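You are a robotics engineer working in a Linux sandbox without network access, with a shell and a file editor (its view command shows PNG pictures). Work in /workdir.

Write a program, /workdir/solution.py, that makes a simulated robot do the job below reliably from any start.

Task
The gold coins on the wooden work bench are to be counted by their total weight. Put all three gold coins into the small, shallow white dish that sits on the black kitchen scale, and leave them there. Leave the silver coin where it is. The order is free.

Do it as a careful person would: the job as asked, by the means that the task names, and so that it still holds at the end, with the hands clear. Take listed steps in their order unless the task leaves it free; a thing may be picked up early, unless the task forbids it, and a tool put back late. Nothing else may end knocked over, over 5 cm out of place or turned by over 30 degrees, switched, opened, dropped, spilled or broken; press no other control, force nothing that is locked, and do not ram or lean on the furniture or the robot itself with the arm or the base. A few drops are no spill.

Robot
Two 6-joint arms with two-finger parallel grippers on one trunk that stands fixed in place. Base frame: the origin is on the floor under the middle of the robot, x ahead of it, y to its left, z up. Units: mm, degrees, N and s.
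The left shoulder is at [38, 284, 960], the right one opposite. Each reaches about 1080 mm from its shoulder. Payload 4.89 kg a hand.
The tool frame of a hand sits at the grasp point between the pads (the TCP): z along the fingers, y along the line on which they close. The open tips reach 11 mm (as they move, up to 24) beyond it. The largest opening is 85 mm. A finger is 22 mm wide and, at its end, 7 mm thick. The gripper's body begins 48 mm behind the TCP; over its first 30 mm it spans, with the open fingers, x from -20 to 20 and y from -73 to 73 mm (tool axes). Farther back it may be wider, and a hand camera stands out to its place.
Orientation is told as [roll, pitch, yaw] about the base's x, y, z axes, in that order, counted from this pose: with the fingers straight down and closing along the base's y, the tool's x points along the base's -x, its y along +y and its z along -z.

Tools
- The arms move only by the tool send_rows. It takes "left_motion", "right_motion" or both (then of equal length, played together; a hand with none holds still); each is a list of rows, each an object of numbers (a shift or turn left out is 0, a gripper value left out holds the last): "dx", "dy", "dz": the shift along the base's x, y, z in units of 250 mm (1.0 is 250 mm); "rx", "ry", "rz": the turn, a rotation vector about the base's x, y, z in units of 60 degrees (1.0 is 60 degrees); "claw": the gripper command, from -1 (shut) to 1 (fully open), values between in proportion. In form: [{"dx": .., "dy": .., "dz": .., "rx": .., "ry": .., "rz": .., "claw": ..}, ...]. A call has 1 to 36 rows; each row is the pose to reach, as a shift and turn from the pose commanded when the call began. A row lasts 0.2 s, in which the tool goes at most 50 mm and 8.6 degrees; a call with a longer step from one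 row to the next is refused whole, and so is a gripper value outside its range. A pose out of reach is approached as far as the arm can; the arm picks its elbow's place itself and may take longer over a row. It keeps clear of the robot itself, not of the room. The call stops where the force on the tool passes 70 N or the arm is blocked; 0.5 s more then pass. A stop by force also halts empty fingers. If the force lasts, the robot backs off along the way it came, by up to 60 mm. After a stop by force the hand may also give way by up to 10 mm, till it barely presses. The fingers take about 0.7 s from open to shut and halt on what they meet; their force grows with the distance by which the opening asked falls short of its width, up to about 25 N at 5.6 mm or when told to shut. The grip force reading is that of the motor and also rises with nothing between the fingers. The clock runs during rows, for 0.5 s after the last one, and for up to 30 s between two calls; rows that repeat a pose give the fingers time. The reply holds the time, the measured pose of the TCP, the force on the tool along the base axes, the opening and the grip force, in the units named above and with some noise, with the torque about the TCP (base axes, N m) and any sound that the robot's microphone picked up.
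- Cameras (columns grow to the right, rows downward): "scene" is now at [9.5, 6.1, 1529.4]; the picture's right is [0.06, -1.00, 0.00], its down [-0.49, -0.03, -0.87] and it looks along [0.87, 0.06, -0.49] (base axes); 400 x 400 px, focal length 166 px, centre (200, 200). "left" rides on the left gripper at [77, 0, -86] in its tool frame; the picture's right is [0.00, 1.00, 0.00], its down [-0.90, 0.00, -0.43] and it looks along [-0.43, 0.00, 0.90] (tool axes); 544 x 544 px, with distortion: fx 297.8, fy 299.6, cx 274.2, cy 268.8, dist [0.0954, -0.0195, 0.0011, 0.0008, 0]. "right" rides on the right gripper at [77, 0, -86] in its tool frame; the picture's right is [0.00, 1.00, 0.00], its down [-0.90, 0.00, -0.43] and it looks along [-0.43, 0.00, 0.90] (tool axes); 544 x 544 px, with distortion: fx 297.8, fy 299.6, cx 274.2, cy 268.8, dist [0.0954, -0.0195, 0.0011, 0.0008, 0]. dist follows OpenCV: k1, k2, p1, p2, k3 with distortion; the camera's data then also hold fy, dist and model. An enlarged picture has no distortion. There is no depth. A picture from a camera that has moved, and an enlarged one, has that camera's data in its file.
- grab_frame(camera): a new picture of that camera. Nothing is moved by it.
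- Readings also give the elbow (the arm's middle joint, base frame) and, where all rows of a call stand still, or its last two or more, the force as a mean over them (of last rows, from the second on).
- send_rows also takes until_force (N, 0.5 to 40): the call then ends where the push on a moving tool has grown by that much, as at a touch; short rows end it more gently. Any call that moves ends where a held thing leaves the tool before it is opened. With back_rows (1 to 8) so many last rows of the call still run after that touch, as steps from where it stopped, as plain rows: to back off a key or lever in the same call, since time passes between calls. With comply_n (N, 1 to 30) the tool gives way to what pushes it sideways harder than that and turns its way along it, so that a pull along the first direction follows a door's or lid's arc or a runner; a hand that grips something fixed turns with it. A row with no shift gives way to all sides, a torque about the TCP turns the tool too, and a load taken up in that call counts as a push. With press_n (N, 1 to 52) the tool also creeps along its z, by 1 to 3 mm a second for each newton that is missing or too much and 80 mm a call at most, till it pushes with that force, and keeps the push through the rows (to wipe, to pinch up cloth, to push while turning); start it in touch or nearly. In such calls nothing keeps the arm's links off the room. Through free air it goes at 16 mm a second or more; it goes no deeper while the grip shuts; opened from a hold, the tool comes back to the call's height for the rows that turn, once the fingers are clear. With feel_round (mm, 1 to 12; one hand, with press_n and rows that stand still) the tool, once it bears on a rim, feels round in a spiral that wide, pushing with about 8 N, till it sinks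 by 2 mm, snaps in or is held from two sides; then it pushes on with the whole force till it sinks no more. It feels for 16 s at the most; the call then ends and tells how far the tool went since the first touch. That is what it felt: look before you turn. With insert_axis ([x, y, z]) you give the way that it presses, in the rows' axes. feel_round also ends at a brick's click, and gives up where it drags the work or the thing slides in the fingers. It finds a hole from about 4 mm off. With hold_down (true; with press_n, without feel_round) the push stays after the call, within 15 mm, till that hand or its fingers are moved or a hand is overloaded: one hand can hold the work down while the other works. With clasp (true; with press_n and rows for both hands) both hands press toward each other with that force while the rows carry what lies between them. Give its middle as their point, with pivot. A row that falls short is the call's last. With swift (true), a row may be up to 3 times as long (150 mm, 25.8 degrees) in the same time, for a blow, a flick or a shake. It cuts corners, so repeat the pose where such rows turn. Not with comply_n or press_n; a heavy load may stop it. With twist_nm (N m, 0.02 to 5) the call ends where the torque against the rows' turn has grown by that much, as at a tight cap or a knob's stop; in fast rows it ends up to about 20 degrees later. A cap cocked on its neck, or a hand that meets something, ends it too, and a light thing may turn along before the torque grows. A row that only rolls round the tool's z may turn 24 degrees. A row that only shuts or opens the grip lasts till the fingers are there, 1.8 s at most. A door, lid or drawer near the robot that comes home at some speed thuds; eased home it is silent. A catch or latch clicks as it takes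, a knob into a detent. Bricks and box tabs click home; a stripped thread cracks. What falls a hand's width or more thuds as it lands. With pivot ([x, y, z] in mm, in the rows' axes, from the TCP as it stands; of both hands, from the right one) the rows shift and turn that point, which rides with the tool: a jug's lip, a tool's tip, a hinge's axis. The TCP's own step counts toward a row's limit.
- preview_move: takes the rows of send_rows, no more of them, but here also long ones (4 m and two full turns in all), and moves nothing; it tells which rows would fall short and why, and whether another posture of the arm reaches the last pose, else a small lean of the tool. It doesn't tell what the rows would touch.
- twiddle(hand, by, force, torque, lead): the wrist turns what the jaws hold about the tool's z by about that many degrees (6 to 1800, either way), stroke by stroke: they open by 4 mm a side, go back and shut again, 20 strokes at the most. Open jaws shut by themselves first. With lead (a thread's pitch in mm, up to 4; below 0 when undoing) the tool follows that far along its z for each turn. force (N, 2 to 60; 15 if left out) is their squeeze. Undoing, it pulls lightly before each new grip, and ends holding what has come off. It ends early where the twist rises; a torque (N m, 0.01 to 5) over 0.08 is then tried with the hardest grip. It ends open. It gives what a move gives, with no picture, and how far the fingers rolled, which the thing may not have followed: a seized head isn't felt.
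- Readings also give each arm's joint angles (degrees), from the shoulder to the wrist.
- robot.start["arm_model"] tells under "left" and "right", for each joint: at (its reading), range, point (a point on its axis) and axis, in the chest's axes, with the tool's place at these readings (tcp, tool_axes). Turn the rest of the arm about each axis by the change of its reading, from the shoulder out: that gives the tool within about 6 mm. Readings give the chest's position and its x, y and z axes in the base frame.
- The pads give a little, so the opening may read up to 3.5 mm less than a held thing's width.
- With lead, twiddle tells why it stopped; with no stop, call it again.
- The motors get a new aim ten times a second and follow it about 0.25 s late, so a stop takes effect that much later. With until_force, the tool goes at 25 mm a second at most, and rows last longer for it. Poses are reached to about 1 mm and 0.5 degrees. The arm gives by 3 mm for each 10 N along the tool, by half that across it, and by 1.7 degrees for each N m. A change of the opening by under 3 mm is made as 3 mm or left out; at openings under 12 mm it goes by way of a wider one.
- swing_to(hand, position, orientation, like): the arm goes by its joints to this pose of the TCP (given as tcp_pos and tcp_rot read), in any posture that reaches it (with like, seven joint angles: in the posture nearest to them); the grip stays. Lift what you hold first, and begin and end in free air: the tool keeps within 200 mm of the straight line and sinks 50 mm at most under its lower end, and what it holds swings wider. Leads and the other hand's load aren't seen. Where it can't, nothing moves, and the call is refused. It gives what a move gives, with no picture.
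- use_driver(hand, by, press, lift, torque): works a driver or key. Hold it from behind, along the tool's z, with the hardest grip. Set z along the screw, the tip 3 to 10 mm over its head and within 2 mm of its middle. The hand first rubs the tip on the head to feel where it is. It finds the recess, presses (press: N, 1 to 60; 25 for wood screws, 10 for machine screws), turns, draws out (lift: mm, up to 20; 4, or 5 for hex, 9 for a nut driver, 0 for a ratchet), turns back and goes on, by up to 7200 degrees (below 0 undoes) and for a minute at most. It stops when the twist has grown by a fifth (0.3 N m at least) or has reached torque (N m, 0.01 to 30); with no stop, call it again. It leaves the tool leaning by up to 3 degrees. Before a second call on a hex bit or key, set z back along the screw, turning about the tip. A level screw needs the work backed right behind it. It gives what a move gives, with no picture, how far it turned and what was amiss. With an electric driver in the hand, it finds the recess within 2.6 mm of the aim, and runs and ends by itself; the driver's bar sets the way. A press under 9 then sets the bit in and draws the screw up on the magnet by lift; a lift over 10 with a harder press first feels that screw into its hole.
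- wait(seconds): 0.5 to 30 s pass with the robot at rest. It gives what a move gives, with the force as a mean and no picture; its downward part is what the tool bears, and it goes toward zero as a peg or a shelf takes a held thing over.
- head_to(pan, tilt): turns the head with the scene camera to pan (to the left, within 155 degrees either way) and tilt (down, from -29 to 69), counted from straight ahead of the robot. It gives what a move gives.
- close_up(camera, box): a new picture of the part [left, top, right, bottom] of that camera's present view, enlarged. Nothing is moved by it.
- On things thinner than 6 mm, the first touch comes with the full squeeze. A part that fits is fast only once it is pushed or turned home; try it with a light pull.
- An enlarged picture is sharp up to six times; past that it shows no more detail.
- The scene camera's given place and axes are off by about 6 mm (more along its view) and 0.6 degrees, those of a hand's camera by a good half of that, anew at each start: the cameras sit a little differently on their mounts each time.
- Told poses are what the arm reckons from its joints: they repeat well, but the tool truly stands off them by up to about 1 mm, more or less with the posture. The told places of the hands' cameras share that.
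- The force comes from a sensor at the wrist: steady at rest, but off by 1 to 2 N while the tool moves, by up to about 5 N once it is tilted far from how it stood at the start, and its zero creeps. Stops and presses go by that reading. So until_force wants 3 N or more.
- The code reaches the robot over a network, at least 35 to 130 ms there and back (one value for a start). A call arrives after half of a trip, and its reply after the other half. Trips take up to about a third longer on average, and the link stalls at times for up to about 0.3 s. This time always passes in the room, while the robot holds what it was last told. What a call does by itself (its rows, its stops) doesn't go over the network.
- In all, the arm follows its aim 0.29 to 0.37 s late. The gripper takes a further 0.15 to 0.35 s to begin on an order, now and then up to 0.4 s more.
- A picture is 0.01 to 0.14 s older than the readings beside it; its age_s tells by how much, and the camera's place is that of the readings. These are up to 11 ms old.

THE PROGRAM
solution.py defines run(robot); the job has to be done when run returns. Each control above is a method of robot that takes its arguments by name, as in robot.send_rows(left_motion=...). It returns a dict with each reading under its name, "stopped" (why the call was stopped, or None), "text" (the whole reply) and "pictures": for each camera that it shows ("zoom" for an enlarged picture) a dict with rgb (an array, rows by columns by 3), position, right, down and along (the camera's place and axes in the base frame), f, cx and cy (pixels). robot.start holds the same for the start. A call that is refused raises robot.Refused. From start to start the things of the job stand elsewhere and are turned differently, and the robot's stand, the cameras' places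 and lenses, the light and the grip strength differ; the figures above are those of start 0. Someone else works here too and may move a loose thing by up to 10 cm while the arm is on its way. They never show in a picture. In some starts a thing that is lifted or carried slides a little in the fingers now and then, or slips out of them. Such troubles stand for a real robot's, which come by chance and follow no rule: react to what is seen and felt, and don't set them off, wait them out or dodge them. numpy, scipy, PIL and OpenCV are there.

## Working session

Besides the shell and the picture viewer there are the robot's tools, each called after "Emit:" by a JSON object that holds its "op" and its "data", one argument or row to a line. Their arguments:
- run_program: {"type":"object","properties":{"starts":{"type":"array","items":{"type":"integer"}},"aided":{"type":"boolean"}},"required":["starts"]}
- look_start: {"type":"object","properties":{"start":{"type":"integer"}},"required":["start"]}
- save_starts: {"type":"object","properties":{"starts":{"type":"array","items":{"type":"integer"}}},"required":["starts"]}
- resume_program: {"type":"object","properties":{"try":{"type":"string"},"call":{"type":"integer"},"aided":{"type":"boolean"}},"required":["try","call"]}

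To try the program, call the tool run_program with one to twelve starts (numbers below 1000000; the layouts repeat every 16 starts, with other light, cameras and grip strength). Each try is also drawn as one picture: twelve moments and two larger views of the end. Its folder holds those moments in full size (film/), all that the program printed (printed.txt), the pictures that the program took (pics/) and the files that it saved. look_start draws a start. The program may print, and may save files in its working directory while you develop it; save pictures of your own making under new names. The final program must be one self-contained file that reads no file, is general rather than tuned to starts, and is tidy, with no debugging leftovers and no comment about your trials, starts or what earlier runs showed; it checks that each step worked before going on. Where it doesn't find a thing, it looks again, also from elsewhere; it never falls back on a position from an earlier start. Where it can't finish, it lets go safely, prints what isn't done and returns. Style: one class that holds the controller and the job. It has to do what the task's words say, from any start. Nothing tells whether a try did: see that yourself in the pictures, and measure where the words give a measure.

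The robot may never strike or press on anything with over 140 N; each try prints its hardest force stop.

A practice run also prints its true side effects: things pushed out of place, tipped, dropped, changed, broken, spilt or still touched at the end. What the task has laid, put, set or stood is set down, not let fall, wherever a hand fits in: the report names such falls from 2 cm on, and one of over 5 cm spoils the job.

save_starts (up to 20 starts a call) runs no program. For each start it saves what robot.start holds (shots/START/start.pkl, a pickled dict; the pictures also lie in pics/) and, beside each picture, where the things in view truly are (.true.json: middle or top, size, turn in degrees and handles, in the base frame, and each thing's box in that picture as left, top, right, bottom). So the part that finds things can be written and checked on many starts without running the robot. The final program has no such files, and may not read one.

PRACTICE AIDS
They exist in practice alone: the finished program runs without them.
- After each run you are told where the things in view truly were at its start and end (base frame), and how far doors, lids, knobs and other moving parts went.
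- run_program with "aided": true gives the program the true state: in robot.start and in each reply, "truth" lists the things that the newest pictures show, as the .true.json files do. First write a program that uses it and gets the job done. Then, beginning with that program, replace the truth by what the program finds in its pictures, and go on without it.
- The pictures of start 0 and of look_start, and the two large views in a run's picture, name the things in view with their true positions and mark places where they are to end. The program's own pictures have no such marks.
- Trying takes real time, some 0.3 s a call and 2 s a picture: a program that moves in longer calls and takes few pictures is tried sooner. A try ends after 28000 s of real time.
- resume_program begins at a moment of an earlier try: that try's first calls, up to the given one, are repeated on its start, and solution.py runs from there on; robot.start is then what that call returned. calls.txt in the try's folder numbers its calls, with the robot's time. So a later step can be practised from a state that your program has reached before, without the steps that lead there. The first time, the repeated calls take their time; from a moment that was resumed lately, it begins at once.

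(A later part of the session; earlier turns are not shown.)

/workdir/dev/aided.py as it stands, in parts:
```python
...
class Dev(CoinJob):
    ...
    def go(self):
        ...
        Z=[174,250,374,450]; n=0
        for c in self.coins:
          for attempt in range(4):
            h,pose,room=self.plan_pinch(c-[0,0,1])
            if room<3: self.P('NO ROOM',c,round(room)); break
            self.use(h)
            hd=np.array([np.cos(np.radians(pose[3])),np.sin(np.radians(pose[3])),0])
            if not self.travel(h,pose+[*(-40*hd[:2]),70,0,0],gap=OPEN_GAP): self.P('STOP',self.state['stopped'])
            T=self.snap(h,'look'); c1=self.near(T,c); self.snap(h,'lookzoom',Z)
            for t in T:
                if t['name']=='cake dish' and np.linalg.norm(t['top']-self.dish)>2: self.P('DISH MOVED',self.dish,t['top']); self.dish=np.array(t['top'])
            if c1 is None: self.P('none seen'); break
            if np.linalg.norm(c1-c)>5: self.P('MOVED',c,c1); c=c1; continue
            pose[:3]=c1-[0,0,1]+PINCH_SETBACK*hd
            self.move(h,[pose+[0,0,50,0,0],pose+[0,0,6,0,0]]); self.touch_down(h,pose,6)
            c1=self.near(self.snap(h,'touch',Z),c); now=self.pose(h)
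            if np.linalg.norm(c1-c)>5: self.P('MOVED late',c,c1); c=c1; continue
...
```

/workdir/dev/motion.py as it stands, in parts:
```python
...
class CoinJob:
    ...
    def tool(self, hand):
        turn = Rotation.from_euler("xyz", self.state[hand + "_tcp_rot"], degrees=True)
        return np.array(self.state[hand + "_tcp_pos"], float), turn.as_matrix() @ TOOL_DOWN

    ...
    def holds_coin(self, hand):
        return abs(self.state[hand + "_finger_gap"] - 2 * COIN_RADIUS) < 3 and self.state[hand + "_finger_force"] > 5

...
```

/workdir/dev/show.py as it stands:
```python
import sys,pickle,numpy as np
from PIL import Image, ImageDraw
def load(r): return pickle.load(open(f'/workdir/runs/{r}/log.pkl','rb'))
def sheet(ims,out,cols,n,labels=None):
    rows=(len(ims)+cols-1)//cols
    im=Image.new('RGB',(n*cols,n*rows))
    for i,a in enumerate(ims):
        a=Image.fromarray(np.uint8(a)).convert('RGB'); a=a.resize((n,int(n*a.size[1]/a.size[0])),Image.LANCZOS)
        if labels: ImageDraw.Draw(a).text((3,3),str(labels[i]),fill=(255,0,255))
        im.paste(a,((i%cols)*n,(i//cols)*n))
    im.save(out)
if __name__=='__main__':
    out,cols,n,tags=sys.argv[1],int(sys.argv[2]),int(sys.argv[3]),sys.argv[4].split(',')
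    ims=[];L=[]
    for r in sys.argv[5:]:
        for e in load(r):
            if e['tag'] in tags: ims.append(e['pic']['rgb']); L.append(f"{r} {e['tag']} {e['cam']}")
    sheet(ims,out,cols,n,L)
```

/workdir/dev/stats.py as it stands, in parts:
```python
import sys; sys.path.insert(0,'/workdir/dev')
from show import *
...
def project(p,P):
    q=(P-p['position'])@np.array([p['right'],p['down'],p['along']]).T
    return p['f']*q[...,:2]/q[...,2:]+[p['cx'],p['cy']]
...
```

View /tmp/a.png

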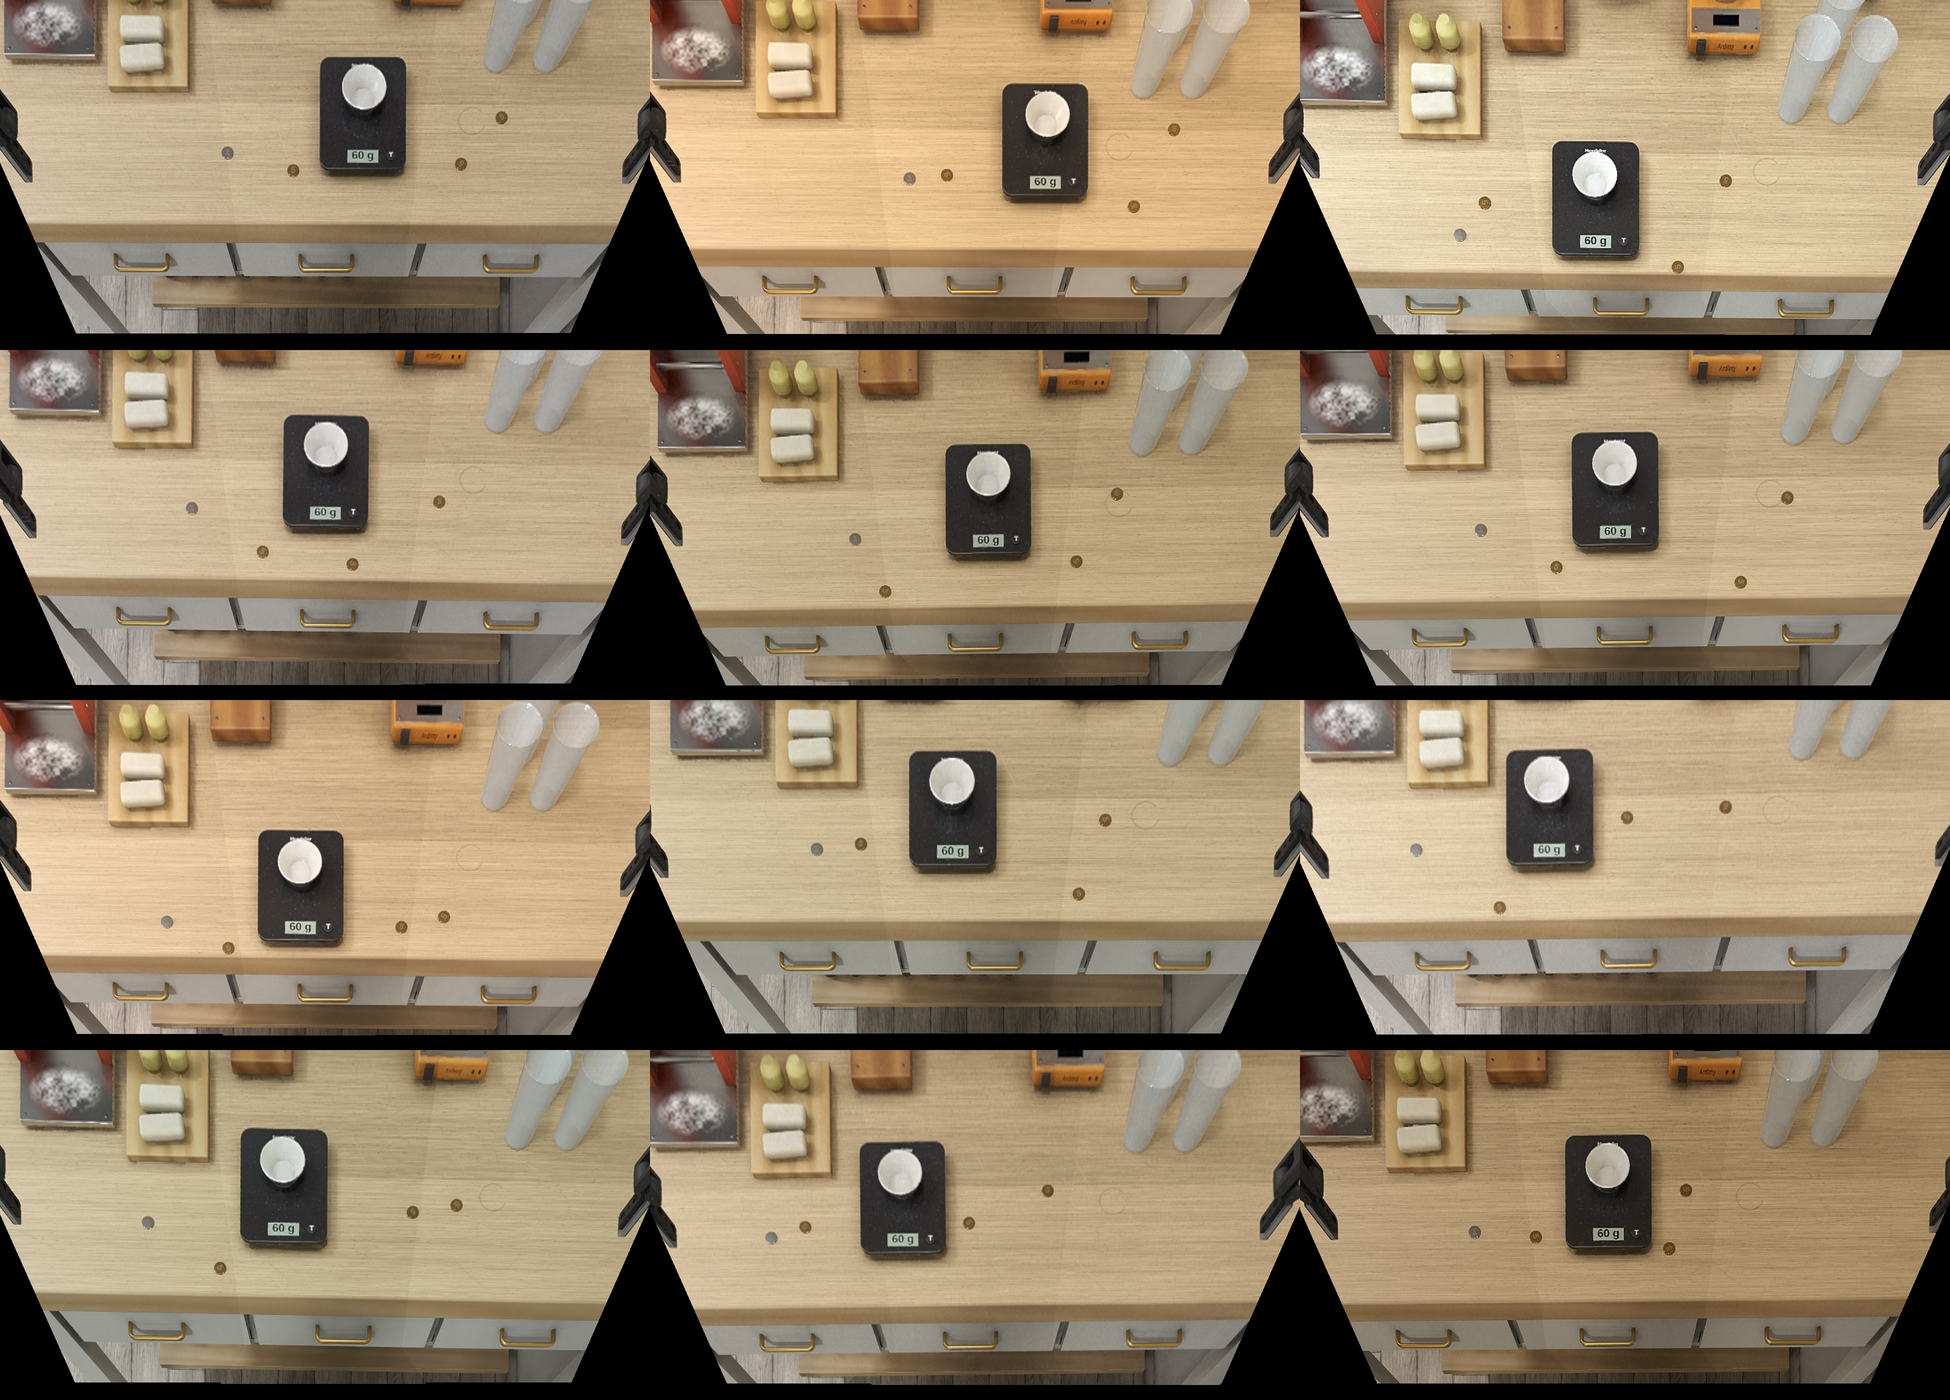

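```bash
cd /workdir && cat > dev/padfit.py <<'E'
import sys; sys.path.insert(0,'/workdir/dev')
from show import *
import cv2,glob,pickle
from scipy import ndimage,optimize
from scipy.spatial.transform import Rotation
TOOL_DOWN=np.diag([-1.,1,-1])
def edges(g,m):
    tip,back,strip,outer=m
    E=[]
    for s in(-1,1):
        E+=[((11,s*(g+.5),tip),(11,s*(g+outer-.5),tip)),((11,s*(g+strip+.3),back),(11,s*(g+outer-1),back)),
            ((11,s*(g+strip),tip-1),(11,s*(g+strip),back+1)),((11,s*(g+outer),tip-1),(11,s*(g+outer),back+1)),
            ((9,s*g,tip),(-9,s*g,tip))]
    return np.array(E,float)
def prep(e):
    p=e['pic']; h=e['cam']; st=e['state']
    R=Rotation.from_euler('xyz',st[h+'_tcp_rot'],degrees=True).as_matrix()@TOOL_DOWN; t=np.array(st[h+'_tcp_pos'])
    A=np.array([p['right'],p['down'],p['along']])@R; c=R.T@(p['position']-t)
    L=np.log(p['rgb']+20.).astype(np.float32)
    G={s:(ndimage.gaussian_filter(L,(s,s,0),order=(0,1,0))*s,ndimage.gaussian_filter(L,(s,s,0),order=(1,0,0))*s) for s in(1.2,3)}
    return dict(p=p,A=A,c=c,g=st[h+'_finger_gap']/2,G=G)
def score(d,E,t,s):
    q=(E-d['c']-t)@d['A'].T; u=d['p']['f']*q[...,:2]/q[...,2:]+[d['p']['cx'],d['p']['cy']]
    dv=u[:,1]-u[:,0]; n=dv[:,::-1]*[1,-1]/np.linalg.norm(dv,axis=1,keepdims=True)
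    P=(u[:,:1]+np.linspace(0,1,12)[:,None]*dv[:,None]).astype(np.float32)
    gx,gy=[cv2.remap(G,P[...,0],P[...,1],cv2.INTER_LINEAR) for G in d['G'][s]]
    v=np.linalg.norm((gx*n[:,0,None,None]+gy*n[:,1,None,None]).mean(1),axis=-1)
    return (v/(v+0.08))
def fit(d,m):
    E=edges(d['g'],m)
    grid=[np.array([a,b,c])@d['A'] for a in np.arange(-8,8.1,1) for b in np.arange(-8,8.1,1) for c in(-6,0,6)]
    t=max(grid,key=lambda t:score(d,E,t,3).mean())
    for s in(3,1.2):
        t=optimize.minimize(lambda t:-score(d,E,t,s).mean(),t,method='Nelder-Mead',options=dict(initial_simplex=t+np.vstack([np.zeros(3),np.diag([.3,.3,2])@d['A']]),xatol=.02)).x
    return t
if __name__=='__main__':
    D=[]
    for r in sorted(glob.glob('runs/011_*')):
        for e in load(r[5:]):
            if e['tag']=='lookzoom': d=prep(e); d['r']=r[14:]+e['cam'][0]; D.append(d)
    m=np.array([23.4,-10.,2,7.])
    for it in range(3):
        for d in D: d['t']=fit(d,m)
        f=lambda x:-np.mean([score(d,edges(d['g'],[23.4,*x]),d['t'],1.2).mean()+score(d,edges(d['g'],[23.4,*x]),d['t'],3).mean() for d in D])
        m[1:]=optimize.minimize(f,m[1:],method='Nelder-Mead').x; print(m,np.mean([d['t']@d['A'].T for d in D],0))
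    s=''
    for d in D: s+=f"{d['r']} {d['g']*2} {(d['t']@d['A'].T).round(1)} {score(d,edges(d['g'],m),d['t'],1.2).mean():.2f}; "
    print(s)
    print(np.mean([score(d,edges(d['g'],m),d['t'],1.2) for d in D],0).round(2))
    ims=[]
    for d in D[::4]:
        im=d['p']['rgb'].copy(); q=(edges(d['g'],m)-d['c']-d['t'])@d['A'].T; u=d['p']['f']*q[...,:2]/q[...,2:]+[d['p']['cx'],d['p']['cy']]
        for a,b in u: cv2.line(im,tuple(int(v) for v in a.round()),tuple(int(v) for v in b.round()),(255,0,0),1)
        ims.append(im[90:380,60:480])
    from PIL import Image
    Image.fromarray(np.vstack([np.hstack(ims[i:i+4]) for i in(0,4)])).save('/tmp/a.png')
E
time python dev/padfit.py
```

```text
[ 23.4        -11.39609318   1.92913334   7.06869488] [-0.79020755 -2.1432703   1.87439911]
[ 23.4        -11.39606479   1.97190744   7.13010203] [-0.79778726 -2.03363851  1.29218339]
[ 23.4        -11.40077527   2.00591306   7.17767769] [-0.79883107 -2.06742108  1.05317925]
17r 34.5 [ 2.7 -6.5  0.9] 0.72; 17r 34.5 [ 2.7 -6.4  1.5] 0.71; 17r 34.5 [ 2.8 -6.4 -0. ] 0.74; 19r 34.6 [ 0.2 -2.   4.9] 0.70; 19r 33.8 [-0.5 -1.6  5. ] 0.73; 19r 34.6 [ 0.5 -1.7  4.7] 0.68; 19l 33.8 [ 2.8  0.4 -3.2] 0.77; 20r 34.6 [-1.3 -2.7  0.4] 0.74; 20r 33.4 [-1.1 -2.   1.5] 0.73; 20l 33.8 [-2.3 -3.8  5.6] 0.73; 21r 33.6 [-0.2 -4.5 -0.7] 0.73; 21r 34.4 [-0.3 -4.4 -0.8] 0.75; 21l 34.0 [-0.7 -2.4  0.5] 0.76; 21l 33.6 [-1.1 -2.9 -0.3] 0.76; 22r 34.3 [-1.3 -0.7 -4.1] 0.72; 22r 34.0 [-1.2  0.4 -4.1] 0.77; 22r 33.5 [-1.3 -0.7 -2.5] 0.69; 22l 34.3 [ 0.8 -0.7  5.8] 0.76; 24r 34.0 [-0.2 -0.7 -3.3] 0.72; 24r 33.6 [ 0.  -0.7 -2.9] 0.75; 24l 33.6 [ 1.2 -3.   1. ] 0.79; 25r 34.4 [-1.1  1.5  1. ] 0.73; 25r 34.0 [-1.1  1.1  1.5] 0.72; 25r 33.6 [-1.1  1.   1.2] 0.76; 25l 34.4 [ 0.8 -0.3 -3.6] 0.69; 26r 34.4 [-1.5 -0.1  3.7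] 0.77; 26r 34.0 [-2.6 -0.1  2.7] 0.79; 26r 34.4 [-2.1  0.   3.9] 0.77; 26l 33.6 [-4.2  2.4  4. ] 0.77; 26l 34.0 [-3.2  1.9  3.6] 0.75; 27r 34.4 [-2.6 -1.4  5.2] 0.75; 27r 34.4 [-2.9 -0.9  4.9] 0.77; 27l 33.6 [-2.3 -3.3 -6.1] 0.78; 29r 33.6 [-4.7 -5.5  2.6] 0.77; 29r 33.6 [-5.  -5.5  2.2] 0.78; 29l 34.1 [-0.4 -3.6 -0.4] 0.77; 30r 34.3 [ 0.8 -0.6  2.3] 0.73; 30l 34.3 [-1.2 -7.6  3.8] 0.76; 30l 33.5 [-1.1 -8.2  4. ] 0.77; 31r 34.0 [-0.5 -3.1 -1. ] 0.76; 31r 34.3 [-0.5 -2.7 -0.6] 0.76; 31l 34.0 [ 0.8  1.  -0.8] 0.72; 
[0.71 0.68 0.84 0.78 0.8  0.7  0.5  0.84 0.81 0.79]
real	0m13.267s
user	0m12.090s
sys	0m0.755s
```

View /tmp/a.png

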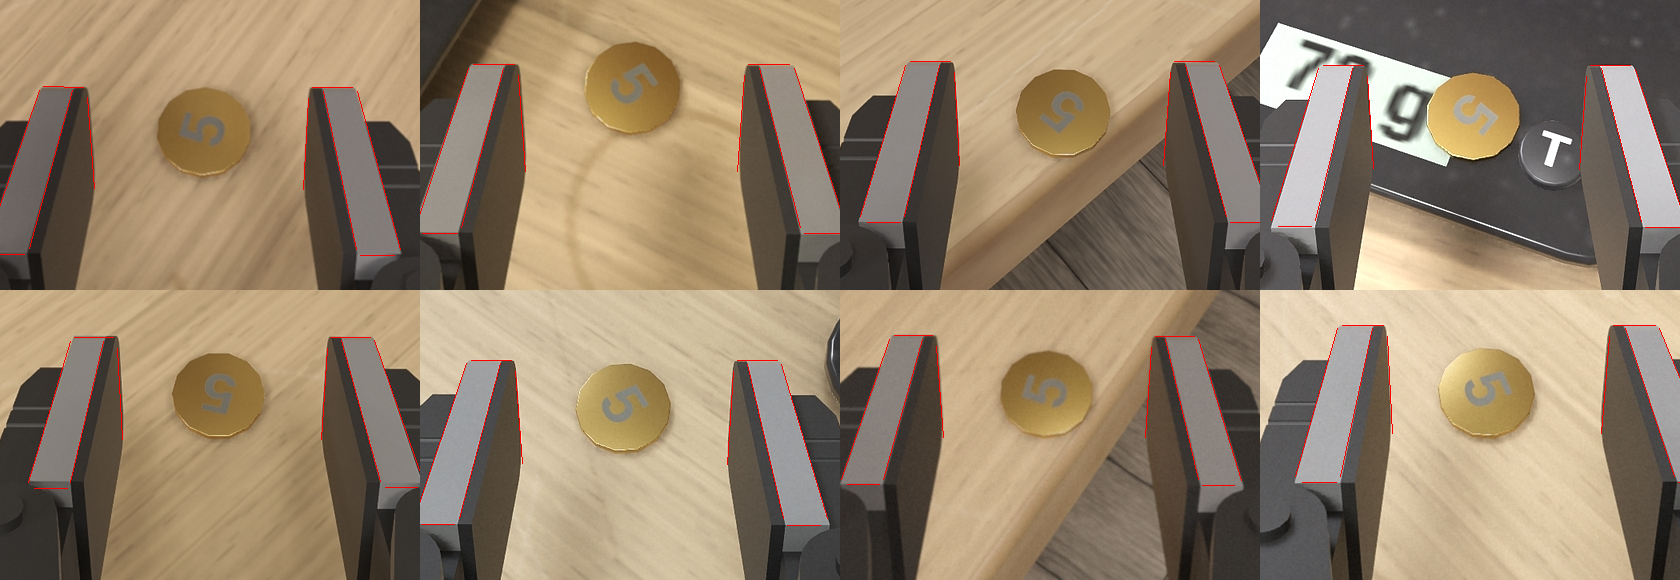

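```bash
cd /workdir && cat > dev/ringtest.py <<'E'
import sys; sys.path.insert(0,'/workdir/dev')
from padfit import *
def project(p,P):
    q=(P-p['position'])@np.array([p['right'],p['down'],p['along']]).T
    return (p['f']*q[...,:2]/q[...,2:]+[p['cx'],p['cy']]).astype(np.float32)
def sample(p,P):
    u=project(p,P); return cv2.remap(p['log'],u[...,0],u[...,1],cv2.INTER_LINEAR,borderMode=cv2.BORDER_REPLICATE)
def rings(p,guess,radius,search,count=1):
    cell=radius/16; n=int((search+1.2*radius)/cell); o=np.arange(-n,n+1)*cell
    P=guess+np.stack([*np.meshgrid(o,o,indexing='ij'),np.zeros((len(o),)*2)],-1)
    im=cv2.GaussianBlur(sample(p,P),(0,0),1.0)
    g=(np.gradient(im,axis=0)+1j*np.gradient(im,axis=1)); J=(g*g).sum(-1); J=J/(abs(J)+0.02**2)
    k=np.arange(-19,20); K=k[:,None]+1j*k; K=np.exp(-(abs(K)-16)**2/1.5-2j*np.angle(K)); K/=abs(K).sum()
    S=signal.fftconvolve(J,K,mode='same').real; S[np.hypot(*np.meshgrid(o,o))>search]=0
    i=np.unravel_index(S.argmax(),S.shape); c=P[i]; r=radius
    a=np.linspace(0,2*np.pi,72,endpoint=False); N=np.stack([np.cos(a),np.sin(a),0*a],-1)
    for band in(0.14,0.07):
        rr=r+radius*np.linspace(-band,band,29)
        prof=sample(p,c+N[:,None]*rr[:,None]); e=np.linalg.norm(ndimage.gaussian_filter1d(prof,0.02/band*14,axis=1,order=1,mode='nearest'),axis=-1)*14/band
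        pts=(c+N*rr[e.argmax(1),None])[:,:2]; good=e.max(1)>0.8
        f=optimize.least_squares(lambda x:np.append((np.hypot(*(pts-x[:2]).T)-x[2])*good,0.1*(x[2]-radius)),[*c[:2],r],loss='cauchy',f_scale=radius*0.02)
        c=np.array([*f.x[:2],c[2]]); r=f.x[2]
    return c,r,S.max(),np.mean(good&(abs(f.fun[:-1])<0.035*radius))
from scipy import signal
if __name__=='__main__':
  m=np.array([float(sys.argv[1]),float(sys.argv[2]),2,7.2]); res={'lookzoom':[],'touch':[],'overdish':[],'after':[]}; TT=[]
  for r in sorted(glob.glob('runs/011_*')):
    log=load(r[5:]); cal={}
    for e in log:
        if e['tag']=='lookzoom': d=prep(e); cal.setdefault(e['cam'],[]).append(fit(d,m)@d['A'].T); TT.append(cal[e['cam']][-1])
        if e['tag'] in res:
            p=dict(e['pic']); A=np.array([p['right'],p['down'],p['along']]); p['position']=p['position']+np.median(cal[e['cam']],0)@A; p['log']=np.log(p['rgb']+np.float32(20))
            tcp=np.array(e['state'][e['cam']+'_tcp_pos']); hd=p['along']*[1,1,0]; hd/=np.linalg.norm(hd); la=np.cross([0,0,1],hd)
            if e['tag'] in('lookzoom','touch'):
                c=min([np.array(t['centre'],float) for t in e['truth'] if t['name']=='coin'],key=lambda c:np.linalg.norm(c-tcp))+[0,0,1]; R=12.5
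            else: c=np.array([t['top'] for t in log[0]['truth'] if t['name']=='cake dish'][0],float)+[0,0,20]; R=42
            q,rad,s,sup=rings(p,c+[3,-2,0],R,20)
            q3=p['position']+(q-p['position'])*R/rad
            res[e['tag']].append([(q-c)@hd,(q-c)@la,rad,s,sup,(q3-c)@hd,(q3-c)[2]])
  np.set_printoptions(suppress=True,precision=2,linewidth=150); print(np.mean(TT,0))
  for k,v in res.items():
    v=np.array(v); print(k,len(v),'\n mean',v.mean(0),'\n sd  ',v.std(0),'\n min ',v.min(0),'\n max ',v.max(0))
E
time python dev/ringtest.py 23.4 -11.4
```

```text
[-0.8  -2.1   0.84]
lookzoom 42 
 mean [ 1.66 -0.45 12.37  0.88  0.87  2.64 -2.18] 
 sd   [1.62 0.87 0.1  0.13 0.11 1.85 1.67] 
 min  [-7.39 -3.9  12.2   0.22  0.44 -7.23 -4.84] 
 max  [ 2.97  0.89 12.86  0.96  0.99  4.34  5.64]
touch 42 
 mean [ 1.99 -0.19 12.33  0.83  0.98  2.67 -1.81] 
 sd   [0.43 0.41 0.08 0.04 0.04 0.57 0.86] 
 min  [ 0.72 -1.1  12.18  0.76  0.83  0.73 -3.4 ] 
 max  [ 3.16  0.66 12.59  0.9   1.    3.59  0.96]
overdish 42 
 mean [ 0.4   0.63 44.42  0.4   0.65  3.02  1.25] 
 sd   [14.43  2.77 15.98  0.11  0.18  5.76 11.81] 
 min  [-85.16  -1.07  41.24   0.     0.   -17.5   -2.76] 
 max  [ 22.15  13.12 146.42   0.66   0.83  22.15  73.3 ]
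after 35 
 mean [ 1.8  -0.14 41.66  0.63  0.65  2.02 -1.52] 
 sd   [0.51 0.66 0.13 0.04 0.04 0.52 0.56] 
 min  [ 0.75 -1.43 41.31  0.52  0.57  0.86 -3.04] 
 max  [ 2.82  1.1  41.99  0.75  0.78  3.23 -0.03]
real	0m5.571s
user	0m5.521s
sys	0m0.216s
```

```bash
cd /workdir && sed -i 's/(11,s/(10,s/g; s/((9,s\*g,tip),(-9,s\*g,tip))/((8,s*g,tip),(-8,s*g,tip))/' dev/padfit.py && python - <<'E'
s=open('/workdir/dev/ringtest.py').read()
s=s.replace("            res[e['tag']].append","            if np.linalg.norm(q-c)>3: BAD.append(e['pic']['rgb']); BL.append(f\"{r[9:]} {e['tag']} {(q-c).round(1)} {rad:.1f} {s:.2f} {sup:.2f}\")\n            res[e['tag']].append").replace("TT=[]","TT=[]; BAD=[]; BL=[]")+"  sheet(BAD,'/tmp/a.png',6,300,BL)\n"
open('/workdir/dev/ringtest.py','w').write(s)
E
python dev/ringtest.py 21 -13.7
```

```text
[-0.8  -0.19 -0.82]
lookzoom 42 
 mean [-0.78 -0.47 12.37  0.88  0.87  0.1  -2.05] 
 sd   [2.02 0.91 0.07 0.13 0.09 2.2  1.2 ] 
 min  [-12.93  -4.21  12.22   0.23   0.49 -12.84  -4.5 ] 
 max  [ 0.6   0.88 12.57  0.95  0.99  1.76  1.15]
touch 42 
 mean [-0.41 -0.19 12.35  0.84  0.98  0.17 -1.54] 
 sd   [0.42 0.41 0.08 0.04 0.04 0.54 0.81] 
 min  [-1.63 -1.13 12.21  0.77  0.83 -1.79 -3.12] 
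 max  [ 0.73  0.65 12.56  0.91  1.    1.04  0.63]
overdish 42 
 mean [-3.32  0.48 46.38  0.4   0.65  0.96  2.08] 
 sd   [25.47  2.69 27.37  0.11  0.17  6.3  13.16] 
 min  [-162.09   -4.82   41.42    0.01    0.1   -15.56   -2.16] 
 max  [ 27.14  12.47 221.49   0.65   0.81  29.03  83.71]
after 35 
 mean [-0.52 -0.15 41.82  0.63  0.65 -0.41 -0.8 ] 
 sd   [0.52 0.65 0.14 0.04 0.04 0.53 0.61] 
 min  [-1.59 -1.54 41.45  0.56  0.58 -1.59 -2.43] 
 max  [ 0.54  0.94 42.17  0.72  0.76  0.92  0.75]
```

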